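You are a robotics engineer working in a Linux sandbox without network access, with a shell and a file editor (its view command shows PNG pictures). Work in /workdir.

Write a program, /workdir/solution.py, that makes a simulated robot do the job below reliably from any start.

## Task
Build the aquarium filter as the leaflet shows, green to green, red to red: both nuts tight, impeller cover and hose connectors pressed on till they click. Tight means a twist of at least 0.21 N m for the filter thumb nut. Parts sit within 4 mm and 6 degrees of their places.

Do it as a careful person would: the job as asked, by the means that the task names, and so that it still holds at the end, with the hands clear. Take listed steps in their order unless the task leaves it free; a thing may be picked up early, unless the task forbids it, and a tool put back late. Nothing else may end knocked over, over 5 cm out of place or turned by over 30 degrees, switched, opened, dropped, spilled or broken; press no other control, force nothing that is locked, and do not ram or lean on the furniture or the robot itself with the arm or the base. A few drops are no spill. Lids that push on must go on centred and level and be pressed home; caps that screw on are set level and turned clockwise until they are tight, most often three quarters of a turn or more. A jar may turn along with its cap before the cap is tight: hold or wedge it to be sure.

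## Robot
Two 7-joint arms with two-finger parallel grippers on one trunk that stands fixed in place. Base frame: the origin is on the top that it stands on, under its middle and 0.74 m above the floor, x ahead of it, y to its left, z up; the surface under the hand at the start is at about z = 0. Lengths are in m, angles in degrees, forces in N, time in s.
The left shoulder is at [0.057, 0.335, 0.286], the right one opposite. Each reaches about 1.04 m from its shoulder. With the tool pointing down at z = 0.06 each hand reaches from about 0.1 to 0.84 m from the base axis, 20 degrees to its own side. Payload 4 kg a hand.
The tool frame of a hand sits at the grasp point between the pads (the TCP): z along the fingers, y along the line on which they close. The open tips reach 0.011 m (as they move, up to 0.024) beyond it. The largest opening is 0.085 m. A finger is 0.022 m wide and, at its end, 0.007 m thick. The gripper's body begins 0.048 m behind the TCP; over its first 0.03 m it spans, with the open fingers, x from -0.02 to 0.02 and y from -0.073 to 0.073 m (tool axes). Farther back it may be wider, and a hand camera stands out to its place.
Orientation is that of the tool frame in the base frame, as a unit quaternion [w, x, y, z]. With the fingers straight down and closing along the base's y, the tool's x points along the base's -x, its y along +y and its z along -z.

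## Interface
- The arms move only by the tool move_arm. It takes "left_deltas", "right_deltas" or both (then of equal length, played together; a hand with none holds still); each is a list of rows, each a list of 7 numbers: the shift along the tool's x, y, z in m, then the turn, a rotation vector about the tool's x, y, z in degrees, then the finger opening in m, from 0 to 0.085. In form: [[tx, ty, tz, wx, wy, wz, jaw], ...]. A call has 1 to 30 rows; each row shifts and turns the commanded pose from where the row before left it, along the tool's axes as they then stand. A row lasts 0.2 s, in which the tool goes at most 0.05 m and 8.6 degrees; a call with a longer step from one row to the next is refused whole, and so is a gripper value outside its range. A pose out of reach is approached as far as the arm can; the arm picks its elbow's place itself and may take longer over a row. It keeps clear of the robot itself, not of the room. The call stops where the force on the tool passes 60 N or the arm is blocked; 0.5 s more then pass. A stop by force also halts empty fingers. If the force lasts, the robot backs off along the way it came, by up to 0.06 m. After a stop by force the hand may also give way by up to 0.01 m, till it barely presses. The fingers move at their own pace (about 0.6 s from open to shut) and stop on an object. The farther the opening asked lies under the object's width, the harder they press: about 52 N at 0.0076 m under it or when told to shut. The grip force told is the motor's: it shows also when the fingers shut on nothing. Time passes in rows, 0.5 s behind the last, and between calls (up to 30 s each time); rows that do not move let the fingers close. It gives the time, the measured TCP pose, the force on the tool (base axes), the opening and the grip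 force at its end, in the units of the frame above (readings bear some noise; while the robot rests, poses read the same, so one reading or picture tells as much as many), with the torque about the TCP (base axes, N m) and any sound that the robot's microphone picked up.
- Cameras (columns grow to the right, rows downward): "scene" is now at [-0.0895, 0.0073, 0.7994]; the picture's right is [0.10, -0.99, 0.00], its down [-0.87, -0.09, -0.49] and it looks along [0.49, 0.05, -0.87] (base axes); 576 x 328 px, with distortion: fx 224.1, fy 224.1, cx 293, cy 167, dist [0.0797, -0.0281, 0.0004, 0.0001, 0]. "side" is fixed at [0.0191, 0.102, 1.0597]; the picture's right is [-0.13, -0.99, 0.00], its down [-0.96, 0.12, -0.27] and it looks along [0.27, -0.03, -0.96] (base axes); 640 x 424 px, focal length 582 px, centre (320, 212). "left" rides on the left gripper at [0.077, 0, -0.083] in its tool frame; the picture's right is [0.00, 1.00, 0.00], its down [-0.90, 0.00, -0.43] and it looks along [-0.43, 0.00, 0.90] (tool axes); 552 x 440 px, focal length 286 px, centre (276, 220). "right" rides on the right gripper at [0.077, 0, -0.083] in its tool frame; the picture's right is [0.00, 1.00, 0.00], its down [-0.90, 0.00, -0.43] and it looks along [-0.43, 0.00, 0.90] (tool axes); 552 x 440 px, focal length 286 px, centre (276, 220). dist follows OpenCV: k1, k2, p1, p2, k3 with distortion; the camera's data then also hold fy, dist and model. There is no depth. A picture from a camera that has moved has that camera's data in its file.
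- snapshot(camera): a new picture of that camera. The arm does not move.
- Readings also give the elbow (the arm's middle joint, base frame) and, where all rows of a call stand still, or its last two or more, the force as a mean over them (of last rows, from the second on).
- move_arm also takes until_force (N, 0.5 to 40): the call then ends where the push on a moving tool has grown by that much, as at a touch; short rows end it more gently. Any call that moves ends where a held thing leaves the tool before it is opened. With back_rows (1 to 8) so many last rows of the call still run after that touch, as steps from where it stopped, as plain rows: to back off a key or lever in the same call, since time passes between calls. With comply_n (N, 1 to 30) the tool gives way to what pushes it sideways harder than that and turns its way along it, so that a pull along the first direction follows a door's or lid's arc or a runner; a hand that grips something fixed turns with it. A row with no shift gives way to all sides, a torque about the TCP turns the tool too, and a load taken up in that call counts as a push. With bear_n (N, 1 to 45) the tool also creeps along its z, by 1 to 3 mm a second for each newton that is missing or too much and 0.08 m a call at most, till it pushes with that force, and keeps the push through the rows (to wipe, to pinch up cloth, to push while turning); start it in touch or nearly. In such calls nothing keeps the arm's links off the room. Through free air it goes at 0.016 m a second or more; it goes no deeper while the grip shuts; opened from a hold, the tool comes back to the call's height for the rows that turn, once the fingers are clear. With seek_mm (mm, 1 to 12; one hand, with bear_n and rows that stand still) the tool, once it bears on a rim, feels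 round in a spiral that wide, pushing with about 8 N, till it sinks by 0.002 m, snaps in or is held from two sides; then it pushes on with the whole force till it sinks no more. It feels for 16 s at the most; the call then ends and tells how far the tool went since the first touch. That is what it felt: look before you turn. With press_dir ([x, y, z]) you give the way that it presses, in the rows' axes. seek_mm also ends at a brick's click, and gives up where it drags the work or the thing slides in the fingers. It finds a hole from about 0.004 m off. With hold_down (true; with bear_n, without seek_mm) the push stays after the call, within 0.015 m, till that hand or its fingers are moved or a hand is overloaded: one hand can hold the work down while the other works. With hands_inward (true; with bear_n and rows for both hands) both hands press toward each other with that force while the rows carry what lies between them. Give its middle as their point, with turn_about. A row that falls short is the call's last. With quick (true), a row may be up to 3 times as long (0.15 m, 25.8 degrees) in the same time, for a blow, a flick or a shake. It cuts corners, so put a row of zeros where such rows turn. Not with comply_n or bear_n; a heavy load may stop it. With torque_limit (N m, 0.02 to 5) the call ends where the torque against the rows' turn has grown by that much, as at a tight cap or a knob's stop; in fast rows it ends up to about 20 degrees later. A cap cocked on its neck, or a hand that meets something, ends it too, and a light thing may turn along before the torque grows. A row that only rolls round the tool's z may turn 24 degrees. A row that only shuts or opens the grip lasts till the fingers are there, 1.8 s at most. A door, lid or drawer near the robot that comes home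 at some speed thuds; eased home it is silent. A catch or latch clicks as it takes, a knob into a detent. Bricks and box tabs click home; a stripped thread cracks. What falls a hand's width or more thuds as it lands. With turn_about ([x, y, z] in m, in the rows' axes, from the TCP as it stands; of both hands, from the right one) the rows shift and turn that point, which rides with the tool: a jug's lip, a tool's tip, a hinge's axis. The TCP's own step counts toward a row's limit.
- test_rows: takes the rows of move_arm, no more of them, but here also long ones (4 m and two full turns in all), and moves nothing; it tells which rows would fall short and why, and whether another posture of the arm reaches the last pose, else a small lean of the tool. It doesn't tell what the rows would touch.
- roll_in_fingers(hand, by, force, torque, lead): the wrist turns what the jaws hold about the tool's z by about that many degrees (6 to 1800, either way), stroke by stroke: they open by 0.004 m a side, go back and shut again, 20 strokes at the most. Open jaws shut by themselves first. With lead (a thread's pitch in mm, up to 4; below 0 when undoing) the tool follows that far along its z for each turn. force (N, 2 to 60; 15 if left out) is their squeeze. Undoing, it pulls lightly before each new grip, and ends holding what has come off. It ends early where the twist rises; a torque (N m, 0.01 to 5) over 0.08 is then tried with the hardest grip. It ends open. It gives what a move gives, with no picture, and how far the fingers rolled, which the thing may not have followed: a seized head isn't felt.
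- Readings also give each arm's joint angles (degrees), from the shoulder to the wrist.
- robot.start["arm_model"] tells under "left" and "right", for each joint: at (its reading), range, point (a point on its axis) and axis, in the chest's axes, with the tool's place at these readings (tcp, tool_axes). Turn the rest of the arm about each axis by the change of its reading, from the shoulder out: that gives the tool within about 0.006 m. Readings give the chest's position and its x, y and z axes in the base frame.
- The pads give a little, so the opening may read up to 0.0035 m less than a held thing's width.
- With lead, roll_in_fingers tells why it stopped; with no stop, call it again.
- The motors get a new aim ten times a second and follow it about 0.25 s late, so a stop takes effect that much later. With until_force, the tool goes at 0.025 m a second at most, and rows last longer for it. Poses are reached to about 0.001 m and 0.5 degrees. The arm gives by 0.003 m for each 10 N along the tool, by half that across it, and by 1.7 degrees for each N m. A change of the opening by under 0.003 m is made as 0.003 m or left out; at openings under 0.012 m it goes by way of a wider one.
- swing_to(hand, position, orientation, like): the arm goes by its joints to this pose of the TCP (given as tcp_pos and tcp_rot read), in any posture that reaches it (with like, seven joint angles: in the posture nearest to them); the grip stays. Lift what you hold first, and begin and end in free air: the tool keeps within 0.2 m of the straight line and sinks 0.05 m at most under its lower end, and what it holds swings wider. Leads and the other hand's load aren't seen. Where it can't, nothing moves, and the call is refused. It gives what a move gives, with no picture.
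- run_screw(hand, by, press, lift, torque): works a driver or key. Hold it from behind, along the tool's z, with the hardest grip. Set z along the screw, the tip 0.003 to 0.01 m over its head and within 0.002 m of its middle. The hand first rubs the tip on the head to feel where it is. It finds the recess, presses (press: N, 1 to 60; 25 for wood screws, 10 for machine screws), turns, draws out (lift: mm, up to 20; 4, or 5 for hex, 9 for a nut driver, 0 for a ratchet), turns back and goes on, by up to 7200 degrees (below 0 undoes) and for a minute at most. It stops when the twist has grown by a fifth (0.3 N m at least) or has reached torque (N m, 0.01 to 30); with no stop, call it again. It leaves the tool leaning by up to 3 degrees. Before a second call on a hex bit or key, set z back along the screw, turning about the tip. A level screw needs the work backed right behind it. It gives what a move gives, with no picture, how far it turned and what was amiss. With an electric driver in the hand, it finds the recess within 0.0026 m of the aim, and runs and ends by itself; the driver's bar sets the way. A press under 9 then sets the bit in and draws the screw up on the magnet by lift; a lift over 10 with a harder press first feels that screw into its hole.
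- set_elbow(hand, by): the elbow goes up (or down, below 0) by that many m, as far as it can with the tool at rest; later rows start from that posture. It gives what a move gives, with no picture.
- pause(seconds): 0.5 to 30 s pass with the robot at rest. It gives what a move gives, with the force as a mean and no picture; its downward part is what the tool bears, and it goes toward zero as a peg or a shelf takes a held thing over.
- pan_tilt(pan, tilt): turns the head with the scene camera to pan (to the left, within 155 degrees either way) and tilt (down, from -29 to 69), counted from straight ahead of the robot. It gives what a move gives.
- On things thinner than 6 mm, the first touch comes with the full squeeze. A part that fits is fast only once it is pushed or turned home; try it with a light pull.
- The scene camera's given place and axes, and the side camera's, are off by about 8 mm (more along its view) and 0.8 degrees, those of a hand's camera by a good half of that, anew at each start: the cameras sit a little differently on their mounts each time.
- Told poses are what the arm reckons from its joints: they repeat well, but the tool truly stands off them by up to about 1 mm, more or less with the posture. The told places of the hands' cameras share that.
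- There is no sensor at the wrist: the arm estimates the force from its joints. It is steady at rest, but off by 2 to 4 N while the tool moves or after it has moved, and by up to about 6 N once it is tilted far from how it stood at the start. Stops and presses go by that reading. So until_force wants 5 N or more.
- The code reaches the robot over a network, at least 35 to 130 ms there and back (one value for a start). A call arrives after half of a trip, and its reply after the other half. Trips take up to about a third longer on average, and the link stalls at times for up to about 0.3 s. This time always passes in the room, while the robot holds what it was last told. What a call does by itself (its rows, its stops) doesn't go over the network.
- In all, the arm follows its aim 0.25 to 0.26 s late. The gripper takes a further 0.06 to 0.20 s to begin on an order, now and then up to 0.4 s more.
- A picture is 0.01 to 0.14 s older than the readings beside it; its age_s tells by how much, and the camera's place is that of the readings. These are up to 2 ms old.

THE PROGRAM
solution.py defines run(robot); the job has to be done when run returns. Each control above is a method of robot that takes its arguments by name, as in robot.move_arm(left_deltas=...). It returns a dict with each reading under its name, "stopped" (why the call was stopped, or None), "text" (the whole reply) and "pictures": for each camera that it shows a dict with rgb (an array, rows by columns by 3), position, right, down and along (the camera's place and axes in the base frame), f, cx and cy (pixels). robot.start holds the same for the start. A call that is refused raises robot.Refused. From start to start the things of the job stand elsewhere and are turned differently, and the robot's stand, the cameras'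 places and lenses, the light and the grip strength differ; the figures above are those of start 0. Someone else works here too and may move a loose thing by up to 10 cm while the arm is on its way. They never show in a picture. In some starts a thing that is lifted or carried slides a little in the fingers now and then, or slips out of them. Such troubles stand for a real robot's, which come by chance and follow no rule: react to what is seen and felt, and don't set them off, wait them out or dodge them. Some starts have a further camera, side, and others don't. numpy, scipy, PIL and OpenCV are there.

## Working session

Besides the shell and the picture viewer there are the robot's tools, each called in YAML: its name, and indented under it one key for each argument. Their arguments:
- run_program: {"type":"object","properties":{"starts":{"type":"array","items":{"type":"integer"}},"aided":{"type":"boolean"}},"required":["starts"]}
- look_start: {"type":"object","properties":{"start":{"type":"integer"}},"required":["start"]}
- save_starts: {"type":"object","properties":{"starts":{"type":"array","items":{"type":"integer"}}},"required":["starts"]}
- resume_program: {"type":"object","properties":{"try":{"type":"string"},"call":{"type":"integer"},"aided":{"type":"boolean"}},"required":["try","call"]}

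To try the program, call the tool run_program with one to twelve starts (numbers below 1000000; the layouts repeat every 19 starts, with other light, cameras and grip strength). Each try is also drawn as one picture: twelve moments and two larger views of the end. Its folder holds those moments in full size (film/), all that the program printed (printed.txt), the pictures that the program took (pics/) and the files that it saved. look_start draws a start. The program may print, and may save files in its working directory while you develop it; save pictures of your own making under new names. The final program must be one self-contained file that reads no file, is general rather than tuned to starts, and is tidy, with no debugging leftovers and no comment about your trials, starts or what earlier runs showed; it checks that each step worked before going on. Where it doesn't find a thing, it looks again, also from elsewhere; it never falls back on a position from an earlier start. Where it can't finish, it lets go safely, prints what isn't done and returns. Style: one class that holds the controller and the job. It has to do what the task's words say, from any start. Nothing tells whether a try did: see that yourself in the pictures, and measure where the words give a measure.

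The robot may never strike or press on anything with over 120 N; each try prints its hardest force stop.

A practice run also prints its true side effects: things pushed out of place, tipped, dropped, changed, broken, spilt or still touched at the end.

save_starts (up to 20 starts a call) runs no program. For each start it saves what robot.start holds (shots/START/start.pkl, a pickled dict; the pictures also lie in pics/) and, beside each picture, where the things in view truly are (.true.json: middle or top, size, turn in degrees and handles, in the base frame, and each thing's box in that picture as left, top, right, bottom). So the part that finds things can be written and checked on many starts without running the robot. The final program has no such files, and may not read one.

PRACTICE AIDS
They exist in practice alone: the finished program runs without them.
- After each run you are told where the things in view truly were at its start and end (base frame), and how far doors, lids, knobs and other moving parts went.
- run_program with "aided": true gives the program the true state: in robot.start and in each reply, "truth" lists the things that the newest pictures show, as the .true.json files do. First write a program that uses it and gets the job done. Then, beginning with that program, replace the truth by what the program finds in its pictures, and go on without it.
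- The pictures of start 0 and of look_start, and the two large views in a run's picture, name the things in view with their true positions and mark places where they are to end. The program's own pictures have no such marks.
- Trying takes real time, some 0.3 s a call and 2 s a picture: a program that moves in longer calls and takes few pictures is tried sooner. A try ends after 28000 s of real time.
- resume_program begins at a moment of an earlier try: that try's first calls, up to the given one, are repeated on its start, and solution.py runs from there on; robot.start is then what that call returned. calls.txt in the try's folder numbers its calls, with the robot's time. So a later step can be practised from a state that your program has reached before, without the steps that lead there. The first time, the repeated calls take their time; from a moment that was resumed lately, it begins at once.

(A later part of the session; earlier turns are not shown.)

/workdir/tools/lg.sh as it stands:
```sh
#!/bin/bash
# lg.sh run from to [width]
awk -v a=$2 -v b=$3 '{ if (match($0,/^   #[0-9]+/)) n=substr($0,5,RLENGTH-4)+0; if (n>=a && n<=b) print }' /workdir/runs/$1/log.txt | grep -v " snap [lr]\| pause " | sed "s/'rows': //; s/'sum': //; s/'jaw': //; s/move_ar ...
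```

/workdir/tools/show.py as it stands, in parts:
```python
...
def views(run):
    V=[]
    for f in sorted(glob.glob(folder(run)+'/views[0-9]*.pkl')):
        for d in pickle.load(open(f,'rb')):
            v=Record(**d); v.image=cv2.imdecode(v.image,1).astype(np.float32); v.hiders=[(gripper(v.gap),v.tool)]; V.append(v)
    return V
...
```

```bash
cd /workdir && grep -n "=====" runs/015_start43/log.txt; tools/lg.sh 015_start43 440 620 230
```

```text
3:===== survey #2
63:===== make_room #58
64:===== impeller #58
111:===== cover #89
158:===== grid #123
208:===== grid #157
256:===== carbon cartridge #189
305:===== blue foam #222
353:===== black foam #254
412:===== lid #293
464:===== nut #327
511:===== nut #360
559:===== red connector #393
763:===== green connector #556
 #440 swing_to right {[0.261, -0.29, 0.2]} REFUSED it found no way there; nothing moved
 #441 swing_to right {[0.261, -0.29, 0.2]} REFUSED it found no way there; nothing moved
 #442 swing_to right {[0.261, -0.29, 0.2]} REFUSED it found no way there; nothing moved
 #443 swing_to right {[0.261, -0.29, 0.2]} REFUSED it found no way there; nothing moved
 #444 t1131 r {2, [34.9, -0.0, -19.5], 19.6} -> [248.0, -326.3, 240.1] F [2.1, -2.2, -1.9] gap 23.7 26N 
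 #445 t1142 swing_to r {[0.261, -0.29, 0.24]} -> [260.6, -289.4, 240.1] F [-0.9, 0.2, 0.4] gap 23.7 26N 
 #446 t1143 r {5, [109.8, -0.3, 133.3, -0.0, -0.0, 0.0], 19.6} -> [260.6, -289.6, 66.7] F [-1.5, 1.0, 0.5] gap 23.7 26N 
load red connector score 0.69 fill 0.70 n 118 tries 1 change (-0.11 -0.01 0.01 | 0.02 0.37 -0.04) ERR 0.8 0.7 1.2 tilt 0/1
 #449 t1146 r {4, [22.4, -0.1, 26.9, -0.0, -0.4, 0.0], 19.6} -> [260.8, -289.3, 32.1] F [-1.9, 1.9, 0.7] gap 23.7 26N 
 #450 t1149 r {'until_force': 6, 9, [5.8, -0.0, 6.9], 19.6} -> [261.0, -289.4, 28.0] F [-1.0, 1.4, 1.3] gap 23.7 26N STOP row 7 (right hand): force 
 TRUTH #451 red hose connector now [0.249, -0.29, 0.024] 9.0 0 was [0.248, -0.321, 0.011]
 #451 t1150 r {1, [0.0, 0.0, 0.0], 30.7} -> [260.9, -289.4, 27.9] F [-1.1, 1.5, 0.8] gap 30.7 0N 
 #452 t1151 r {3, [-19.2, 0.1, -23.0], 30.7} -> [260.9, -289.5, 58.3] F [0.1, 1.9, 0.6] gap 30.7 0N 
 #453 t1153 r {1, [-19.2, 0.1, -23.0], 85.0} -> [261.2, -289.5, 88.2] F [-1.4, 2.2, 0.3] gap 85.1 0N 
pick red connector left lean 0 fits True cost 2.1 cpu 119
 #454 t1154 r {4, [-71.8, 0.3, -86.0], 85.0} -> [261.0, -290.2, 200.0] F [-0.8, 1.4, 0.4] gap 85.1 0N 
 #455 t1158 swing_to r {[0.25, -0.7, 0.42]} -> [249.5, -700.0, 419.8] F [-0.3, 1.7, 0.8] gap 85.1 0N 
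 #456 t1166 swing_to l {[0.25, -0.29, 0.2]} -> [249.9, -290.0, 199.6] F [-1.1, 2.9, 1.5] gap 84.8 0N 
 #457 t1168 l {3, [-0.0, 0.0, 79.5, -0.0, -0.0, -0.0], 33.0} -> [249.9, -289.7, 120.6] F [-1.0, 3.6, 0.6] gap 33.3 0N 
track red connector score 0.61 fill 0.71 n 104 (0.43 0.99 0.12 | 0.00 -0.00 -0.00) [249.0 -290.1 0.1 yaw 120.0 tilt 0.0] ERR -0.1 -0.1 0.1 tilt 0/0
 #460 t1171 l {2, [-0.4, 1.0, 44.9, -0.0, -0.0, 0.0], 33.0} -> [249.2, -290.7, 75.4] F [-2.1, 2.4, 0.9] gap 33.3 0N 
track red connector score 0.58 fill 0.57 n 132 (0.02 -0.11 0.52 | 0.00 0.00 -0.00) [249.0 -290.0 0.6 yaw 120.0 tilt 0.0] ERR 0.0 -0.0 0.6 tilt 0/0
 #463 t1174 l {1, [-0.0, -0.1, 2.5, -0.0, 0.0, 0.0], 33.0} -> [249.3, -290.3, 73.2] F [-2.1, 1.0, 1.4] gap 33.3 0N 
 #464 t1176 l {'until_force': 8, 6, [0.0, -0.0, 22.0], 33.0} -> [249.1, -289.4, 50.8] F [-1.5, 3.6, 0.9] gap 33.3 0N 
 #465 t1177 l {1, [0.0, 0.0, 0.0], 9.0} -> [249.3, -290.4, 50.8] F [-0.4, 1.7, 2.0] gap 15.7 32N 
 #466 t1178 l {3, [-0.0, 0.0, -30.0], 9.0} -> [249.3, -290.1, 80.9] F [-1.9, 0.7, -1.4] gap 15.7 32N 
load red connector score 0.49 fill 0.49 n 104 tries 2 change (0.79 -0.06 -2.28 | -0.05 -0.99 -0.02) ERR 0.6 -1.4 2.7 tilt 1/0
 #469 t1182 l {4, [-0.0, 0.0, -118.9], 9.0} -> [249.0, -289.5, 200.0] F [-0.4, 1.5, 0.4] gap 15.7 32N 
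 #470 t1186 swing_to l {[0.199, -0.088, 0.2]} -> [199.2, -87.6, 200.4] F [1.5, 0.3, -0.4] gap 15.7 32N 
 #471 t1187 l {1, [-0.1, 0.0, -1.4, -0.0, -0.0, -0.0], 9.0} -> [199.3, -87.3, 201.0] F [-1.3, 0.5, 0.8] gap 15.7 33N 
load red connector score 0.46 fill 0.62 n 103 tries 2 change (0.71 0.00 -0.89 | 0.05 -0.13 0.00) ERR 0.5 -1.8 3.6 tilt 0/1 BAD
track case score 0.77 fill 0.99 n 390 (-0.93 -0.41 -0.08 | -0.01 0.09 -0.30) [191.6 -30.3 0.2 yaw -82.8 tilt 0.1] ERR -0.4 -0.2 0.2 tilt 0/0
 #474 t1191 l {1, [-1.8, 0.7, 27.0, -0.1, 0.0, 0.3], 9.0} -> [198.2, -85.8, 174.6] F [-1.7, 0.3, 1.1] gap 15.7 31N 
load red connector score 0.39 fill 0.60 n 104 tries 2 change (0.31 0.03 -0.30 | 0.01 -0.22 0.00) ERR 1.1 -2.5 3.7 tilt 0/1 BAD
SETBACK #476 the red connector is askew in the fingers
 #478 t1197 l {'until_force': 7, 7, [0.6, -0.0, -25.6], 9.0} -> [198.2, -86.3, 200.1] F [-0.5, 1.8, -0.6] gap 15.7 32N 
set down [219.8 -259.6 0.2 yaw 120.0 tilt 1.1]
 #479 t1200 swing_to l {[0.219, -0.259, 0.2]} -> [219.0, -259.1, 199.7] F [-2.3, 1.0, 0.6] gap 15.7 32N 
 #480 t1202 l {4, [-0.0, -0.0, 112.5, -0.0, -0.0, -0.0], 9.0} -> [219.1, -259.5, 86.8] F [-0.2, 3.0, 2.5] gap 15.7 32N 
 #481 t1208 l {'until_force': 6, 30, [0.0, -0.0, 29.5], 9.0} -> [219.0, -259.2, 57.6] F [-0.9, 2.3, 1.8] gap 15.7 32N 
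 #482 t1211 l {'until_force': 6, 30, [0.0, -0.0, 29.5], 9.0} -> [219.2, -259.7, 51.0] F [-2.1, 2.9, 2.2] gap 15.7 31N STOP row 11 (left hand): force 
 TRUTH #483 red hose connector now [0.219, -0.259, 0.024] 8.0 0 was [0.249, -0.29, 0.024]
 #483 t1213 l {1, [0.0, 0.0, 0.0], 22.7} -> [219.2, -259.6, 51.0] F [-2.4, 2.9, 1.4] gap 22.7 0N 
 #484 t1214 l {3, [-0.0, 0.0, -30.0], 22.7} -> [219.1, -259.1, 80.6] F [-2.0, 1.5, 0.3] gap 22.7 0N 
 #485 t1215 l {1, [-0.0, 0.0, -30.0], 85.0} -> [219.1, -258.8, 110.8] F [0.3, 1.8, -1.3] gap 85.1 0N 
 #486 t1217 l {3, [-0.0, 0.0, -89.0], 85.0} -> [218.9, -259.4, 199.8] F [-1.5, 0.2, -1.5] gap 85.1 0N 
 #487 t1224 swing_to l {[0.18, -0.26, 0.32]} -> [179.7, -259.6, 319.6] F [-2.3, 1.3, -0.3] gap 85.1 0N 
 #490 t1235 swing_to l {[0.26, -0.26, 0.32]} -> [259.4, -259.6, 320.1] F [-1.3, 0.9, -0.2] gap 85.1 0N 
 #493 t1242 swing_to l {[0.22, -0.22, 0.32]} -> [220.3, -219.6, 320.1] F [-1.2, 2.5, 0.5] gap 85.1 0N 
 #496 swing_to left {[0.08, -0.26, 0.32]} REFUSED it found no way there; nothing moved
 #497 swing_to left {[0.08, -0.26, 0.32]} REFUSED it found no way there; nothing moved
 #498 swing_to left {[0.08, -0.26, 0.32]} REFUSED it found no way there; nothing moved
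 #499 swing_to left {[0.08, -0.26, 0.32]} REFUSED it found no way there; nothing moved
 #500 swing_to left {[0.08, -0.26, 0.32]} REFUSED it found no way there; nothing moved
 #501 swing_to left {[0.08, -0.26, 0.32]} REFUSED it found no way there; nothing moved
 #502 swing_to left {[0.08, -0.26, 0.32]} REFUSED it found no way there; nothing moved
 #503 swing_to left {[0.08, -0.26, 0.32]} REFUSED it found no way there; nothing moved
 #504 swing_to left {[0.08, -0.26, 0.32]} REFUSED it found no way there; nothing moved
 #505 swing_to left {[0.08, -0.26, 0.32]} REFUSED it found no way there; nothing moved
 #506 swing_to left {[0.08, -0.26, 0.32]} REFUSED it found no way there; nothing moved
 #507 swing_to left {[0.08, -0.26, 0.32]} REFUSED it found no way there; nothing moved
 #508 swing_to left {[0.08, -0.26, 0.32]} REFUSED it found no way there; nothing moved
 #509 swing_to left {[0.08, -0.26, 0.32]} REFUSED it found no way there; nothing moved
 #510 swing_to left {[0.08, -0.26, 0.32]} REFUSED it found no way there; nothing moved
 #511 swing_to left {[0.08, -0.26, 0.32]} REFUSED it found no way there; nothing moved
 #512 t1250 l {2, [0.0, 0.0, -40.0, -0.0, 0.0, 0.0], 85.0} -> [220.0, -219.4, 359.7] F [-2.0, 2.2, -1.0] gap 85.1 0N 
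 #513 t1264 swing_to l {[0.08, -0.26, 0.36]} -> [80.0, -259.2, 360.0] F [-0.4, 1.0, 1.7] gap 85.1 0N 
stock 0s red connector [218.7 -258.2 0.2 yaw 120.0 tilt 1.1];
pick red connector left lean 0 fits True cost 2.2 cpu 124
 #516 swing_to left {[0.219, -0.259, 0.2]} REFUSED it found no way there; nothing moved
 #517 t1272 swing_to l {[0.219, -0.259, 0.2]} -> [219.1, -259.0, 199.6] F [-0.7, 3.1, 1.7] gap 85.1 0N 
 #518 t1273 l {3, [1.5, -0.0, 79.3, -0.0, -0.0, -0.0], 33.0} -> [219.1, -259.4, 121.3] F [-1.7, 1.1, 1.2] gap 33.3 0N 
track red connector score 0.58 fill 0.71 n 105 (-0.32 0.46 0.12 | 0.00 0.00 -0.00) [218.4 -258.7 0.3 yaw 120.0 tilt 1.1] ERR -0.3 -0.1 0.3 tilt 1/0
 #521 t1276 l {2, [1.2, 0.5, 44.9, -0.0, 0.0, 0.0], 33.0} -> [219.3, -259.4, 76.0] F [-0.4, 1.7, -0.7] gap 33.3 0N 
track red connector score 0.53 fill 0.69 n 132 (-0.64 -0.12 0.14 | 0.00 -0.01 -0.00) [218.9 -259.2 0.5 yaw 120.0 tilt 1.1] ERR 0.1 -0.6 0.5 tilt 1/0
 #524 t1279 l {1, [0.7, -0.1, 2.9, -0.0, -0.0, 0.0], 33.0} -> [218.8, -259.7, 73.2] F [-0.8, 1.5, 3.0] gap 33.3 0N 
 #525 t1281 l {'until_force': 8, 6, [0.4, -0.0, 22.0], 33.0} -> [219.1, -260.5, 50.3] F [-1.0, 1.8, 2.0] gap 33.3 0N 
 #526 t1282 l {1, [0.0, 0.0, 0.0], 9.0} -> [219.2, -260.6, 50.8] F [0.0, 1.4, 2.2] gap 15.7 32N 
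 #527 t1284 l {3, [-0.6, 0.0, -30.0], 9.0} -> [219.1, -260.0, 80.8] F [-1.4, 2.8, -0.6] gap 15.7 32N 
load red connector score 0.49 fill 0.45 n 102 tries 2 change (-0.72 -0.01 -2.03 | -0.02 0.90 0.01) ERR 0.7 -0.7 2.2 tilt 0/0
 #530 t1288 l {4, [-2.3, 0.0, -119.0], 9.0} -> [219.7, -259.9, 200.2] F [-1.2, 1.3, -1.1] gap 15.7 32N 
 #531 t1291 swing_to l {[0.199, -0.088, 0.2]} -> [199.5, -88.1, 200.2] F [-1.0, 2.5, 1.6] gap 15.7 32N 
 #532 t1292 l {1, [-0.1, -0.0, -1.4, -0.0, -0.0, -0.0], 9.0} -> [199.4, -88.5, 201.2] F [-1.0, 2.0, 0.4] gap 15.7 31N 
load red connector score 0.47 fill 0.57 n 103 tries 2 change (-0.35 -0.04 0.94 | 0.01 -0.02 0.00) ERR 0.1 -0.5 1.6 tilt 0/0
track case score 0.80 fill 0.99 n 390 (0.16 -0.12 0.05 | -0.02 0.04 0.03) [191.5 -30.4 0.3 yaw -82.7 tilt 0.0] ERR -0.5 -0.4 0.3 tilt 0/0
 #535 t1296 l {1, [1.0, 0.1, 25.1, -0.0, -0.0, -0.0], 9.0} -> [199.1, -89.0, 176.3] F [-1.8, 0.7, -0.8] gap 15.7 32N 
load red connector score 0.43 fill 0.53 n 103 tries 2 change (1.04 0.00 -1.38 | -0.02 -0.40 -0.00) ERR -0.2 -1.9 2.3 tilt 0/0
track case score 0.75 fill 0.99 n 376 (-0.20 0.21 -0.17 | -0.02 0.04 -0.03) [191.7 -30.2 0.1 yaw -82.8 tilt 0.0] ERR -0.3 -0.2 0.1 tilt 0/0
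 #538 t1300 l {1, [-1.1, -0.2, 1.6, 0.0, 0.4, 0.0], 9.0} -> [198.8, -87.9, 175.1] F [-1.8, 1.0, 0.9] gap 15.7 32N 
load red connector score 0.42 fill 0.54 n 104 tries 2 change (0.67 0.01 -0.90 | -0.00 -0.36 0.00) ERR 0.7 -2.2 3.9 tilt 1/0 BAD
track case score 0.74 fill 0.99 n 375 (-0.26 0.08 0.16 | -0.02 0.04 0.02) [191.7 -30.0 0.3 yaw -82.8 tilt 0.1] ERR -0.2 -0.0 0.3 tilt 0/0
 #541 t1305 l {1, [-0.8, -0.2, 4.8, -0.0, 0.3, -0.0], 9.0} -> [199.2, -87.1, 169.3] F [-0.4, 1.8, -0.3] gap 15.7 32N 
 at (-0.06 0.06 15.28 | 0.20 -0.09 0.13)
 #542 t1308 l {'until_force': 6, 12, [0.0, -0.0, 11.3], 9.0} -> [199.4, -87.5, 165.0] F [-3.1, 0.9, 0.0] gap 15.7 32N STOP row 10 (left hand): force 
 at (-0.55 -0.15 10.98 | 0.12 -0.00 0.04)
 #543 t1325 l {'bear_n': 8, 'press_dir': [0.0029177644222302263, -0.0004748252403276372, 0.9999956305863394], 'seek_mm': 2.5, 5, [0.0, 0.0, 0.0], 9.0} -> [199.2, -88.9, 160.2] F [2.4, 3.5, 7.6] gap 15.7 33N the left tool went sinc
 #544 t1326 l {1, [0.0, -0.0, -2.3], 9.0} -> [199.0, -88.8, 160.2] F [2.1, 0.5, 2.1] gap 15.7 32N 
 at (-1.90 -0.05 6.18 | -0.44 0.11 -0.93)
 #545 t1328 l {'until_force': 6, 7, [-0.0, 0.0, 6.2], 9.0} -> [198.9, -88.8, 160.2] F [1.5, 1.7, 1.2] gap 15.7 32N STOP row 5 (left hand): force 
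 #546 t1330 l {'bear_n': 14, 'press_dir': [-0.001663326352827105, 0.004150319120756094, 0.9999900040483606], 5, [0.0, 0.0, 0.0], 9.0} -> [198.8, -88.8, 160.2] F [1.9, 4.3, 14.3] gap 15.7 32N 
 #547 t1331 l {'bear_n': 24, 'press_dir': [-0.0019581194452861625, 0.009806598202490354, 0.9999499969498139], 5, [0.0, 0.0, 0.0], 9.0} -> [198.5, -90.8, 158.9] F [0.1, 4.7, 24.1] gap 15.4 32N 
 #548 t1333 l {'bear_n': 34, 'press_dir': [-0.00909632746778884, 0.010828389822033593, 0.9998999963998705], 5, [0.0, 0.0, 0.0], 9.0} -> [198.4, -92.1, 157.8] F [1.2, 5.2, 32.8] gap 15.4 32N 
 #549 t1335 l {'bear_n': 45, 'press_dir': [-0.010586222310668521, 0.012162255407363555, 0.9998699972699426], 5, [0.0, 0.0, 0.0], 9.0} -> [198.9, -91.8, 154.6] F [-0.5, 9.6, 45.4] gap 15.4 32N heard: snap {'heard': 'snap'}
 #550 t1336 l {1, [0.2, -0.2, -13.6], 9.0} -> [198.8, -91.7, 154.6] F [2.1, 3.3, 19.0] gap 15.4 32N 
 #551 t1337 l {1, [0.1, -0.0, -5.7], 9.0} -> [198.7, -91.6, 154.6] F [2.8, -1.2, 8.5] gap 15.4 33N 
 #552 t1338 l {1, [0.0, -0.0, -2.5], 9.0} -> [198.7, -91.7, 154.6] F [3.1, -1.4, 2.7] gap 15.4 33N 
 at (-5.28 0.52 0.60 | -0.56 0.77 -0.93)
 TRUTH #553 red hose connector now [0.199, -0.089, 0.131] -16.0 6 was [0.219, -0.259, 0.024]
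 #553 t1339 l {1, [0.0, 0.0, 0.0], 22.4} -> [198.6, -91.6, 154.6] F [-1.9, 2.5, 1.8] gap 22.1 0N 
 #554 t1341 l {3, [0.3, -0.3, -30.0], 22.4} -> [197.3, -88.6, 182.4] F [-2.2, 1.9, 0.2] gap 22.1 0N 
 #555 t1342 l {1, [3.2, -1.1, -2.2, 0.4, 0.9, -0.2], 22.4} -> [198.8, -92.1, 184.7] F [-0.2, 2.3, 1.5] gap 22.1 0N 
 #556 t1343 l {1, [0.3, -0.3, -30.0], 85.0} -> [198.8, -91.7, 214.6] F [-3.2, 2.1, 0.6] gap 85.1 0N 
===== green connector #556
pick green connector left lean 15 fits False cost 2.1 cpu 132
 #557 t1354 swing_to l {[0.068, -0.233, 0.2]} -> [67.9, -232.3, 199.8] F [-1.0, 1.7, -1.7] gap 85.1 0N 
 #558 t1355 l {3, [25.5, 18.3, 95.0, 0.0, -0.0, -0.0], 66.0} -> [67.9, -232.3, 99.5] F [-0.8, 1.4, -0.9] gap 66.6 0N 
track green connector score 0.74 fill 0.99 n 88 (-0.15 -2.94 0.33 | 0.50 0.27 -0.09) [41.6 -227.3 15.6 yaw -12.0 tilt 100.3] ERR 0.6 -0.2 0.3 tilt 100/101
 #561 t1358 l {2, [14.5, 8.4, 41.9, -0.4, -0.1, -0.4], 66.0} -> [69.0, -229.4, 54.2] F [-1.6, 1.9, 0.3] gap 66.6 0N 
track green connector score 0.68 fill 0.98 n 131 (-0.03 0.00 -0.07 | 0.62 0.27 -0.07) [41.5 -227.3 15.6 yaw -11.6 tilt 100.0] ERR 0.6 0.0 0.4 tilt 100/101
 #564 t1361 l {1, [1.0, 0.3, 2.7, -0.4, -0.1, -0.5], 66.0} -> [68.3, -229.4, 52.2] F [-1.2, 2.3, -0.7] gap 66.6 0N 
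 #565 t1363 l {'until_force': 8, 6, [5.6, 3.8, 20.9], 66.0} -> [68.1, -229.5, 29.8] F [-1.8, 2.8, -0.6] gap 66.6 0N 
 #566 t1365 l {1, [0.0, 0.0, 0.0], 44.0} -> [68.5, -229.4, 30.3] F [-0.6, 0.9, 0.5] gap 48.0 26N 
 #567 t1366 l {3, [-7.6, -5.2, -28.5], 44.0} -> [68.5, -228.8, 59.5] F [-0.7, 2.0, -2.5] gap 48.0 26N 
load green connector score 0.66 fill 0.97 n 127 tries 1 change (0.01 0.17 -0.61 | -0.06 0.03 0.13) ERR 0.2 0.3 0.3 tilt 100/100
set down [208.2 -239.6 15.8 yaw 11.7 tilt 101.0]
 #570 t1369 l {5, [-35.7, -24.4, -133.2], 44.0} -> [67.6, -229.5, 200.1] F [-0.5, 1.6, -1.6] gap 48.0 25N 
 #571 t1374 swing_to l {[0.232, -0.256, 0.2]} -> [231.6, -256.1, 199.7] F [-0.8, 3.3, -4.4] gap 48.0 26N 
 #572 t1376 l {4, [93.6, 26.0, 93.5, 0.0, -0.0, -0.0], 44.0} -> [231.5, -256.0, 64.9] F [-1.2, 0.6, -2.8] gap 48.0 26N 
load green connector score 0.60 fill 0.33 n 125 tries 1 change (0.03 -0.10 -0.05 | 0.01 0.00 -0.04) ERR 0.4 -0.2 0.4 tilt 101/101
 #575 t1379 l {4, [24.3, 6.8, 24.3, -0.0, -0.0, 0.0], 44.0} -> [231.5, -256.1, 29.6] F [-3.1, 1.2, -2.4] gap 48.0 25N 
 #576 t1381 l {'until_force': 6, 9, [6.2, 1.7, 6.2], 44.0} -> [231.8, -255.6, 28.2] F [-2.8, 1.3, -1.2] gap 48.0 26N STOP row 6 (left hand): force 
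 TRUTH #577 green hose connector now [0.218, -0.261, 0.011] 4.0 101 was [0.064, -0.232, 0.011]
 #577 t1382 l {1, [0.0, 0.0, 0.0], 55.0} -> [231.8, -255.7, 28.1] F [-2.6, 1.2, -1.6] gap 55.0 0N 
 #578 t1384 l {3, [-20.8, -5.8, -20.8], 55.0} -> [231.8, -255.9, 57.8] F [-1.6, 2.3, -2.1] gap 55.0 0N 
 #579 t1385 l {1, [-20.8, -5.8, -20.8], 85.0} -> [231.1, -255.9, 87.8] F [-2.1, 2.2, -2.8] gap 85.1 0N 
pick green connector right lean 40 fits False cost 3.1 cpu 133
 #580 t1387 l {4, [-77.6, -21.5, -77.5], 85.0} -> [230.9, -256.0, 200.4] F [-1.7, 3.1, -2.2] gap 85.1 0N 
 #581 t1389 l {2, [-27.8, -7.7, -27.7], 85.0} -> [231.6, -256.0, 239.8] F [-1.9, 2.9, -1.7] gap 85.1 0N 
 #582 t1390 l {2, [-27.8, -7.7, -27.7], 85.0} -> [231.6, -255.3, 280.5] F [-2.9, 1.6, -2.2] gap 85.1 0N 
 #583 t1392 l {2, [-27.8, -7.7, -27.7], 85.0} -> [232.0, -256.4, 319.3] F [-4.5, 2.0, -2.3] gap 85.1 0N 
 #584 t1398 swing_to l {[0.25, 0.7, 0.42]} -> [250.0, 700.4, 420.4] F [-1.8, 1.5, -0.3] gap 85.1 0N 
 #585 t1405 swing_to r {[0.223, -0.264, 0.2]} -> [222.6, -264.8, 200.4] F [2.4, -2.1, -1.3] gap 85.1 0N 
 #586 t1407 r {4, [-94.2, -0.0, 52.2], 41.6} -> [221.9, -263.8, 92.4] F [0.9, -1.6, -2.1] gap 41.9 0N 
track green connector score 0.73 fill 0.99 n 112 (0.08 -3.22 0.25 | -2.40 -0.42 -0.44) [205.6 -241.4 15.7 yaw 122.4 tilt 100.6] ERR 0.2 -0.3 0.2 tilt 101/101
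 #589 t1410 r {2, [-39.3, -2.0, 21.7, 2.1, -0.4, -1.2], 41.6} -> [220.8, -264.9, 47.0] F [1.1, -2.1, -0.4] gap 41.9 0N 
track green connector score 0.74 fill 0.97 n 137 (-0.50 -0.18 0.08 | -0.23 -0.33 -0.03) [205.5 -241.7 16.1 yaw 122.5 tilt 100.3] ERR 0.2 -0.5 0.8 tilt 100/101
 #592 t1413 r {1, [-2.1, -0.1, 1.0, 0.2, -0.3, -0.1], 41.6} -> [220.7, -265.0, 45.4] F [2.0, -0.7, -1.7] gap 41.9 0N 
 #593 t1415 r {'until_force': 8, 6, [-19.1, -0.0, 10.9], 41.6} -> [221.2, -265.9, 23.2] F [0.6, -2.4, -0.9] gap 41.9 0N 
 #594 t1416 r {1, [0.0, 0.0, 0.0], 19.6} -> [221.3, -265.8, 23.1] F [0.5, -2.3, -0.7] gap 24.0 26N 
 #595 t1418 r {3, [26.0, 0.0, -14.9], 19.6} -> [221.0, -265.6, 53.7] F [0.6, -1.5, -2.1] gap 24.0 26N 
load green connector score 0.67 fill 0.72 n 120 tries 1 change (0.56 -0.10 0.16 | -0.08 -0.36 0.21) ERR 0.1 -0.6 0.7 tilt 100/101
set down [220.0 -260.0 0.0 yaw 180.0 tilt 0.0]
 #598 t1421 r {5, [127.6, 0.1, -72.9], 19.6} -> [220.7, -266.3, 200.3] F [0.5, -2.7, -1.5] gap 24.0 26N 
 #599 swing_to right {[0.232, -0.26, 0.2]} REFUSED it found no way there; nothing moved
 #600 swing_to right {[0.232, -0.26, 0.2]} REFUSED it found no way there; nothing moved
 #601 swing_to right {[0.232, -0.26, 0.2]} REFUSED it found no way there; nothing moved
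 #602 swing_to right {[0.232, -0.26, 0.2]} REFUSED it found no way there; nothing moved
 #603 t1423 r {2, [34.7, 0.0, -19.8], 19.6} -> [220.6, -265.6, 240.3] F [1.2, -2.2, -0.9] gap 24.0 25N 
 #604 t1434 swing_to r {[0.232, -0.26, 0.24]} -> [231.9, -259.8, 240.0] F [-0.9, 1.3, 0.6] gap 24.0 25N 
 #605 t1436 r {5, [110.2, 0.6, 133.0, -0.0, -0.0, 0.0], 19.6} -> [231.2, -259.6, 67.1] F [-0.5, 0.6, 1.4] gap 24.0 25N 
load green connector score 0.74 fill 0.65 n 120 tries 1 change (-0.15 -0.00 -0.01 | -0.05 0.57 0.12) ERR 0.9 0.3 0.5 tilt 1/1
 #608 t1439 r {4, [22.6, 0.2, 26.9, 0.1, -0.6, -0.1], 19.6} -> [231.1, -260.1, 32.0] F [-0.7, 1.4, 0.9] gap 24.0 25N 
 #609 t1442 r {'until_force': 6, 9, [5.8, 0.1, 6.9], 19.6} -> [231.8, -260.3, 27.9] F [-1.6, 1.2, 0.8] gap 24.0 26N STOP row 9 (right hand): force 
 TRUTH #610 green hose connector now [0.219, -0.26, 0.024] -20.0 0 was [0.218, -0.261, 0.011]
 #610 t1443 r {1, [0.0, 0.0, 0.0], 31.0} -> [231.6, -260.3, 27.9] F [-1.8, 1.1, 0.3] gap 30.7 0N 
 #611 t1444 r {3, [-19.4, -0.2, -22.9], 31.0} -> [231.1, -259.8, 57.7] F [-0.6, 1.2, 0.6] gap 30.7 0N 
 #612 t1446 r {1, [-19.4, -0.2, -22.9], 85.0} -> [231.0, -259.6, 87.6] F [-1.5, 0.5, 0.0] gap 85.1 0N 
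pick green connector left lean 0 fits True cost 1.7 cpu 135
 #613 t1448 r {4, [-72.4, -0.6, -85.6], 85.0} -> [231.3, -259.5, 200.2] F [-2.1, 1.8, -0.1] gap 85.1 0N 
 #614 t1452 swing_to r {[0.25, -0.7, 0.42]} -> [249.7, -700.6, 420.2] F [0.0, 1.7, 1.9] gap 85.1 0N 
 #615 t1459 swing_to l {[0.22, -0.26, 0.32]} -> [219.7, -260.2, 319.6] F [-0.1, 3.9, -2.3] gap 85.1 0N 
 #616 t1461 l {6, [-0.0, 0.0, 199.5, -0.0, -0.0, -0.0], 33.0} -> [219.9, -260.0, 120.9] F [-1.2, 2.4, -0.7] gap 32.6 0N 
track green connector score 0.61 fill 0.86 n 104 (-0.36 0.93 0.11 | 0.00 -0.00 0.00) [219.4 -260.8 0.1 yaw 120.0 tilt 0.0] ERR 0.4 -0.8 0.1 tilt 0/0
 #619 t1464 l {2, [0.4, 0.9, 44.9, -0.0, -0.0, -0.0], 33.0} -> [218.8, -261.1, 75.8] F [-1.4, 1.9, 2.3] gap 32.6 0N 
```

```bash
cd /workdir && ls runs/015_start43 runs/015_start43/film | head -50; tools/lg.sh 015_start43 620 700 260; grep -n "'bear_n'" runs/015_start4[03]/log.txt runs/015_start55/log.txt | sed "s/'press_dir': \[[^]]*\], //; s/'rows.*'jaw'//" | cut -c1-330
```

```text
runs/015_start43:
calls.txt
film
film.png
log.txt
pics
printed.txt
solution.py
state.pkl
views000.pkl
views080.pkl

runs/015_start43/film:
00_0s.png
01_51s.png
02_98s.png
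03_135s.png
04_232s.png
05_322s.png
06_446s.png
07_614s.png
08_1001s.png
09_1172s.png
10_1369s.png
11_1528s.png
track green connector score 0.60 fill 0.87 n 132 (0.04 -0.24 0.41 | 0.00 -0.00 -0.00) [219.6 -260.6 0.5 yaw 120.0 tilt 0.0] ERR 0.6 -0.6 0.5 tilt 0/0
 #622 t1467 l {1, [-0.0, -0.2, 2.6, -0.0, -0.0, 0.0], 33.0} -> [219.2, -260.9, 72.7] F [1.2, 2.6, 1.5] gap 32.6 0N 
 #623 t1469 l {'until_force': 8, 6, [0.0, -0.0, 22.0], 33.0} -> [219.3, -260.7, 50.2] F [-2.7, 2.9, 1.8] gap 32.6 0N 
 #624 t1471 l {1, [0.0, 0.0, 0.0], 9.0} -> [219.3, -260.7, 50.6] F [-2.7, 2.7, 1.7] gap 15.7 32N 
 #625 t1472 l {3, [-0.0, 0.0, -30.0], 9.0} -> [219.3, -260.4, 81.0] F [-1.1, 1.7, -0.8] gap 15.7 32N 
load green connector score 0.51 fill 0.39 n 103 tries 2 change (1.32 -0.04 -2.43 | -0.10 -0.92 0.00) ERR 0.6 -1.1 2.5 tilt 1/0
 #628 t1476 l {4, [-0.0, 0.0, -119.0], 9.0} -> [219.2, -260.6, 200.0] F [-1.4, 2.6, -0.9] gap 15.7 33N 
 #629 t1478 l {2, [-0.0, 0.0, -40.0], 9.0} -> [219.4, -260.8, 240.4] F [-0.5, 0.2, -0.6] gap 15.7 32N 
 #630 t1481 swing_to l {[0.184, 0.028, 0.24]} -> [183.9, 28.4, 240.3] F [-0.5, 3.1, 1.3] gap 15.7 33N 
 #631 t1482 l {2, [-0.5, 0.0, 38.9, -0.0, -0.0, -0.0], 9.0} -> [184.0, 28.6, 200.8] F [-1.4, 2.2, 0.3] gap 15.7 32N 
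load green connector score 0.48 fill 0.47 n 104 tries 2 change (1.40 0.03 -1.88 | 0.02 -0.70 0.00) ERR 1.2 -2.2 3.9 tilt 1/1 BAD
track case score 0.64 fill 0.99 n 355 (0.21 -0.01 -0.05 | 0.00 0.01 -0.04) [191.7 -30.2 0.2 yaw -82.8 tilt 0.1] ERR -0.2 -0.2 0.2 tilt 0/0
 #634 t1487 l {1, [-1.6, 0.1, 27.9, -0.0, 0.7, 0.0], 9.0} -> [182.8, 29.1, 172.6] F [-1.0, 1.1, 2.3] gap 15.7 33N 
load green connector score 0.44 fill 0.47 n 104 tries 2 change (0.08 0.04 -0.07 | -0.01 0.10 0.01) ERR 1.4 -1.6 4.9 tilt 0/1 BAD
track case score 0.67 fill 0.99 n 290 (-0.23 0.04 -0.01 | 0.00 0.01 0.06) [191.7 -29.9 0.2 yaw -82.7 tilt 0.1] ERR -0.2 -0.0 0.2 tilt 0/0
 #637 t1491 l {1, [-0.4, -0.1, 4.1, 0.0, -0.1, -0.1], 9.0} -> [182.7, 30.4, 169.1] F [-2.2, 1.4, 0.6] gap 15.7 32N 
 at (0.64 -0.28 16.06 | 0.05 0.22 -0.01)
 #638 t1493 l {'until_force': 6, 13, [-0.3, 0.0, 12.1], 9.0} -> [182.5, 29.6, 167.3] F [0.7, 3.4, 0.2] gap 15.7 32N STOP row 6 (left hand): force 
 at (0.12 0.36 14.27 | 0.05 0.22 -0.01)
 #639 t1510 l {'bear_n': 8, 'press_dir': [-0.024824716526778784, 0.00162736500857053, 0.9996904946694728], 'seek_mm': 2.5, 5, [0.0, 0.0, 0.0], 9.0} -> [184.2, 28.6, 160.0] F [-0.7, 4.0, 11.9] gap 15.4 32N the left tool went since the first touch: [0.0016, -0.0
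 #640 t1511 l {1, [0.0, -0.0, -3.6], 9.0} -> [184.2, 28.6, 160.0] F [-0.6, 2.4, 2.5] gap 15.4 31N 
 at (-1.02 -0.56 6.93 | -0.16 -0.65 0.10)
 #641 t1513 l {'until_force': 6, 7, [-0.1, 0.0, 6.9], 9.0} -> [184.2, 28.6, 160.0] F [-0.8, 2.4, 2.5] gap 15.4 31N STOP row 4 (left hand): force 
 #642 t1514 l {'bear_n': 14, 'press_dir': [-0.013441896078029057, 0.004413906307081767, 0.9998999114216082], 5, [0.0, 0.0, 0.0], 9.0} -> [184.2, 28.6, 160.0] F [-1.9, 5.4, 14.4] gap 15.4 32N 
 #643 t1516 l {'bear_n': 24, 'press_dir': [-0.012568821755531515, 0.006179320394859976, 0.9999019155492879], 5, [0.0, 0.0, 0.0], 9.0} -> [185.4, 26.7, 158.7] F [-0.8, 3.6, 21.1] gap 15.4 32N 
 #644 t1518 l {'bear_n': 34, 'press_dir': [-0.021498286730402286, 0.00610383512652221, 0.9997502522452322], 5, [0.0, 0.0, 0.0], 9.0} -> [186.1, 25.8, 157.7] F [-1.5, 4.5, 34.9] gap 15.4 32N 
 #645 t1520 l {'bear_n': 45, 'press_dir': [-0.022379285025698917, 0.004309625729884168, 0.9997402636324133], 5, [0.0, 0.0, 0.0], 9.0} -> [185.8, 26.0, 154.1] F [-1.4, 9.4, 45.3] gap 15.4 32N heard: snap {'heard': 'snap'}
 #646 t1521 l {1, [0.4, -0.1, -13.6], 9.0} -> [185.7, 26.8, 154.3] F [0.3, 0.7, 13.6] gap 15.4 32N 
 #647 t1522 l {1, [0.1, -0.0, -4.1], 9.0} -> [185.7, 26.8, 154.3] F [1.1, -1.1, 3.8] gap 15.4 32N 
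 at (-3.86 -0.51 1.26 | 0.05 -0.04 0.51)
 TRUTH #648 green hose connector now [0.185, 0.028, 0.131] -12.0 4 was [0.219, -0.26, 0.024]
 #648 t1523 l {1, [0.0, 0.0, 0.0], 22.4} -> [184.4, 28.9, 153.1] F [-0.7, 1.6, 0.6] gap 22.7 0N 
 #649 t1524 l {3, [0.5, -0.2, -30.0], 22.4} -> [184.2, 28.3, 183.4] F [-1.3, 1.3, 1.3] gap 22.7 0N 
 #650 t1526 l {1, [0.5, -0.2, -30.0], 85.0} -> [184.1, 28.6, 213.1] F [1.4, 0.8, 1.4] gap 85.1 0N 
 #651 t1528 l {3, [1.4, -0.5, -80.0], 85.0} -> [184.2, 29.7, 293.3] F [1.2, 0.1, -0.2] gap 85.1 0N 
END ['black foam #257: the right hand finds no way', 'black foam #259: the right hand finds no way', 'red connector #476: the red connector is askew in the fingers']
runs/015_start40/log.txt:209:   #163 t350 move_arm r {'bear_n': 14, : 10.0} -> [90.3, -625.1, 106.0] F [0.4, 0.5, 15.1] M [0.07, 0.31, 0.21] gap 16.0 31N  heard: snap {'heard': 'snap'}
runs/015_start40/log.txt:927:   #691 t1638 move_arm r {'bear_n': 8, 'seek_mm': 2.5, : 9.0} -> [87.1, -634.1, 159.3] F [-0.9, -0.8, 6.8] M [-0.25, 0.21, -0.18] gap 15.1 33N  the right tool went since the first touch: [0.0019, -0.0001, -0.0082] {'the right tool went since the first touch': [0.0019, -0.0001, -0.0082]}
runs/015_start40/log.txt:931:   #694 t1642 move_arm r {'bear_n': 14, : 9.0} -> [86.9, -634.1, 159.2] F [-0.1, 0.4, 14.3] M [-0.18, 0.1, -0.1] gap 15.1 34N   
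runs/015_start40/log.txt:932:   #695 t1644 move_arm r {'bear_n': 24, : 9.0} -> [87.2, -635.1, 157.7] F [-0.2, 2.0, 23.3] M [-0.24, 0.31, -0.09] gap 15.1 33N   
runs/015_start40/log.txt:933:   #696 t1646 move_arm r {'bear_n': 34, : 9.0} -> [87.1, -635.7, 153.6] F [-0.8, 3.0, 35.1] M [0.14, 0.14, 0.12] gap 15.1 33N  heard: snap {'heard': 'snap'}
runs/015_start40/log.txt:1301:   #990 t2299 move_arm r {'bear_n': 8, 'seek_mm': 2.5, : 9.0} -> [33.9, -740.6, 162.8] F [1.7, -0.4, -0.2] M [-0.08, 0.47, 0.11] gap 15.1 34N STOP the right tool went since the first touch: [0.0005, -0.0025, -0.0052] | stopped in row 5 (right hand): it sank and bears again, or is held from two sides
runs/015_start40/log.txt:1374:   #1045 t2433 move_arm r {'bear_n': 8, 'seek_mm': 2.5, : 9.0} -> [34.4, -740.2, 157.3] F [-0.7, 0.7, 7.7] M [-0.32, 0.26, 0.09] gap 15.1 33N  the right tool went since the first touch: [0.0012, -0.0026, -0.0099] {'the right tool went since the first touch': [0.0012, -0.0026, -0.0099]}
runs/015_start40/log.txt:1378:   #1048 t2438 move_arm r {'bear_n': 14, : 9.0} -> [34.5, -739.8, 155.4] F [-0.5, 2.7, 13.4] M [-0.05, 0.14, 0.1] gap 15.1 33N  heard: snap {'heard': 'snap'}
runs/015_start43/log.txt:148:   #116 t263 move_arm l {'bear_n': 14, : 10.0} -> [201.9, -100.4, 107.5] F [-1.2, 2.8, 13.8] M [0.2, 0.02, 0.0] gap 16.0 32N   
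runs/015_start43/log.txt:149:   #117 t265 move_arm l {'bear_n': 24, : 10.0} -> [201.9, -100.3, 105.4] F [-1.5, 8.8, 24.6] M [0.02, 0.07, 0.09] gap 16.0 31N  heard: snap {'heard': 'snap'}
runs/015_start43/log.txt:546:   #385 t860 move_arm l {'bear_n': 8, 'seek_mm': 2.5, : 23.0} -> [177.2, 78.5, 139.8] F [-0.5, 1.4, 1.3] M [-0.04, 0.03, -0.01] gap 27.5 25N STOP the left tool went since the first touch: [-0.0005, 0.0004, -0.0074] | stopped in row 5 (left hand): it sank and bears again, or is held from two sides; th
runs/015_start43/log.txt:746:   #543 t1325 move_arm l {'bear_n': 8, 'seek_mm': 2.5, : 9.0} -> [199.2, -88.9, 160.2] F [2.4, 3.5, 7.6] M [-0.14, -0.24, -0.2] gap 15.7 33N  the left tool went since the first touch: [-0.0002, -0.0016, -0.0048] {'the left tool went since the first touch': [-0.0002, -0.0016, -0.0048]}
runs/015_start43/log.txt:750:   #546 t1330 move_arm l {'bear_n': 14, : 9.0} -> [198.8, -88.8, 160.2] F [1.9, 4.3, 14.3] M [0.14, -0.21, -0.06] gap 15.7 32N   
runs/015_start43/log.txt:751:   #547 t1331 move_arm l {'bear_n': 24, : 9.0} -> [198.5, -90.8, 158.9] F [0.1, 4.7, 24.1] M [0.01, -0.46, -0.08] gap 15.4 32N   
runs/015_start43/log.txt:752:   #548 t1333 move_arm l {'bear_n': 34, : 9.0} -> [198.4, -92.1, 157.8] F [1.2, 5.2, 32.8] M [0.03, -0.25, -0.15] gap 15.4 32N   
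runs/015_start43/log.txt:753:   #549 t1335 move_arm l {'bear_n': 45, : 9.0} -> [198.9, -91.8, 154.6] F [-0.5, 9.6, 45.4] M [0.22, -0.28, -0.14] gap 15.4 32N  heard: snap {'heard': 'snap'}
runs/015_start43/log.txt:870:   #639 t1510 move_arm l {'bear_n': 8, 'seek_mm': 2.5, : 9.0} -> [184.2, 28.6, 160.0] F [-0.7, 4.0, 11.9] M [-0.11, 0.11, 0.11] gap 15.4 32N  the left tool went since the first touch: [0.0016, -0.0011, -0.0074] {'the left tool went since the first touch': [0.0016, -0.0011, -0.0074]}
runs/015_start43/log.txt:874:   #642 t1514 move_arm l {'bear_n': 14, : 9.0} -> [184.2, 28.6, 160.0] F [-1.9, 5.4, 14.4] M [-0.12, -0.08, -0.03] gap 15.4 32N   
runs/015_start43/log.txt:875:   #643 t1516 move_arm l {'bear_n': 24, : 9.0} -> [185.4, 26.7, 158.7] F [-0.8, 3.6, 21.1] M [-0.09, -0.19, -0.06] gap 15.4 32N   
runs/015_start43/log.txt:876:   #644 t1518 move_arm l {'bear_n': 34, : 9.0} -> [186.1, 25.8, 157.7] F [-1.5, 4.5, 34.9] M [0.15, -0.11, 0.0] gap 15.4 32N   
runs/015_start43/log.txt:877:   #645 t1520 move_arm l {'bear_n': 45, : 9.0} -> [185.8, 26.0, 154.1] F [-1.4, 9.4, 45.3] M [-0.19, 0.09, -0.04] gap 15.4 32N  heard: snap {'heard': 'snap'}
runs/015_start55/log.txt:172:   #134 t271 move_arm l {'bear_n': 14, : 10.0} -> [347.8, 23.6, 107.3] F [-2.3, 0.6, 14.7] M [0.14, 0.1, 0.11] gap 14.9 26N   
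runs/015_start55/log.txt:173:   #135 t272 move_arm l {'bear_n': 24, : 10.0} -> [347.4, 23.8, 105.0] F [-4.1, 4.4, 24.7] M [-0.08, 0.22, 0.02] gap 14.9 26N  heard: snap {'heard': 'snap'}
runs/015_start55/log.txt:949:   #712 t1666 move_arm r {'bear_n': 8, 'seek_mm': 2.5, : 9.0} -> [331.3, 20.5, 158.5] F [3.2, -1.4, 6.7] M [0.04, 0.22, -0.05] gap 15.1 29N  the right tool went since the first touch: [-0.0004, -0.003, -0.009] {'the right tool went since the first touch': [-0.0004, -0.003, -0.009]}
runs/015_start55/log.txt:953:   #715 t1670 move_arm r {'bear_n': 14, : 9.0} -> [331.0, 20.4, 158.5] F [1.9, -4.2, 14.5] M [0.02, 0.07, -0.14] gap 15.1 28N   
runs/015_start55/log.txt:954:   #716 t1672 move_arm r {'bear_n': 24, : 9.0} -> [330.9, 20.5, 158.5] F [0.2, -6.5, 24.3] M [-0.04, 0.13, -0.08] gap 15.1 28N   
runs/015_start55/log.txt:955:   #717 t1674 move_arm r {'bear_n': 34, : 9.0} -> [331.4, 21.4, 154.8] F [-0.7, -6.4, 29.7] M [-0.05, 0.11, -0.01] gap 15.1 28N   
runs/015_start55/log.txt:956:   #718 t1675 move_arm r {'bear_n': 45, : 9.0} -> [332.1, 21.9, 153.0] F [-3.2, -10.8, 44.7] M [0.15, 0.06, -0.03] gap 15.1 28N  heard: snap {'heard': 'snap'}
```

```bash
cd /workdir && cat > /tmp/t.py <<'EOF'
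from show import *
import sys
for run in sys.argv[1:]:
    V=views(run)
    last={}
    for v in V:
        for t in v.truth or []:
            if 'connector' in t['name'] or 'cover' in t['name']:
                k=(t['name'],); s=(t['centre'],t['tilt'])
                if last.get(k)!=s and t['centre'][2]>0.06 and t['centre'][2]<0.135: print(run,v.n,t['name'],s)
                last[k]=s
EOF
PYTHONPATH=tools python3 /tmp/t.py 015_start43 015_start40 015_start55; cat runs/015_start43/printed.txt; tail -5 runs/015_start43/calls.txt | cut -c1-300
```

```text
3 setbacks
622 1521.8 s move_arm
623 1523.1 s move_arm
624 1524.5 s move_arm
625 1525.9 s move_arm
626 1527.6 s move_armTraceback (most recent call last):
  File "/tmp/t.py", line 1, in <module>
    from show import *
  File "/workdir/tools/show.py", line 1, in <module>
    from lib import *
  File "/workdir/tools/lib.py", line 3, in <module>
    from montage import montage
  File "/workdir/tools/montage.py", line 1, in <module>
    import sys, cv2, numpy as np
ModuleNotFoundError: No module named 'cv2'
```

View /workdir/runs/015_start43/film.png

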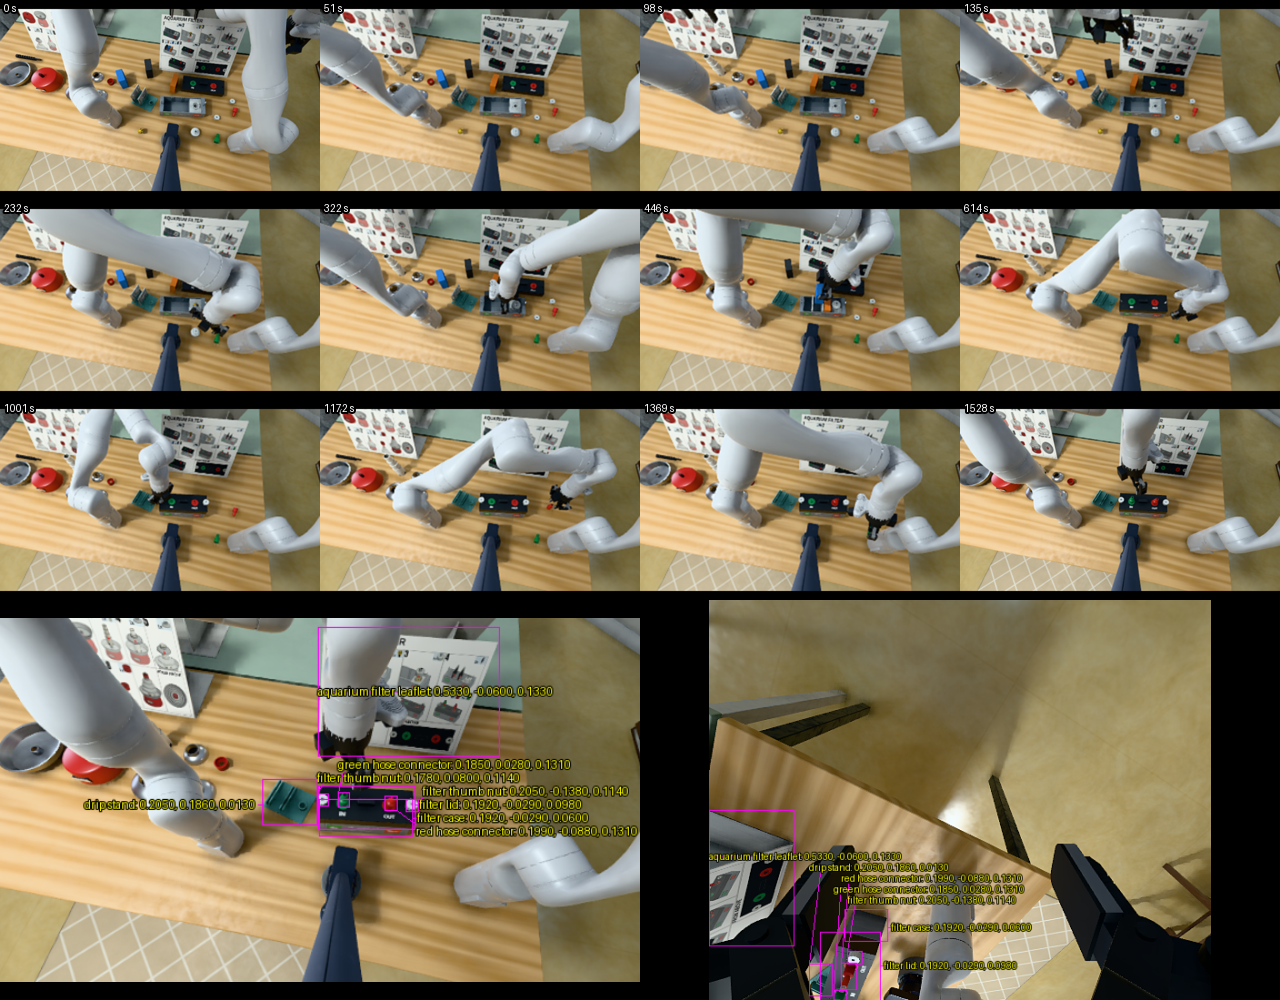

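```bash
cd /workdir && echo $PYTHONPATH; cp /tmp/t.py tools/t_conn.py; python3 tools/t_conn.py 015_start43 015_start40 015_start55
```

```text
015_start43 109 impeller cover ([0.201, -0.099, 0.127], 0)
015_start43 112 impeller cover ([0.201, -0.099, 0.1], 0)
015_start43 130 impeller cover ([0.202, -0.1, 0.077], 0)
015_start43 365 impeller cover ([0.201, -0.1, 0.077], 0)
015_start43 398 impeller cover ([0.201, -0.099, 0.077], 0)
015_start43 448 red hose connector ([0.249, -0.29, 0.063], 1)
015_start43 560 red hose connector ([0.199, -0.089, 0.131], 6)
015_start43 607 green hose connector ([0.219, -0.26, 0.064], 1)
015_start40 156 impeller cover ([0.091, -0.623, 0.126], 0)
015_start40 159 impeller cover ([0.09, -0.623, 0.1], 0)
015_start40 172 impeller cover ([0.09, -0.624, 0.077], 0)
015_start40 504 impeller cover ([0.092, -0.624, 0.077], 0)
015_start40 705 red hose connector ([0.087, -0.635, 0.13], 0)
015_start40 752 green hose connector ([0.279, -0.441, 0.063], 0)
015_start55 127 impeller cover ([0.347, 0.024, 0.126], 0)
015_start55 130 impeller cover ([0.346, 0.024, 0.1], 0)
015_start55 146 impeller cover ([0.346, 0.023, 0.077], 0)
015_start55 607 red hose connector ([0.248, -0.291, 0.064], 1)
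```

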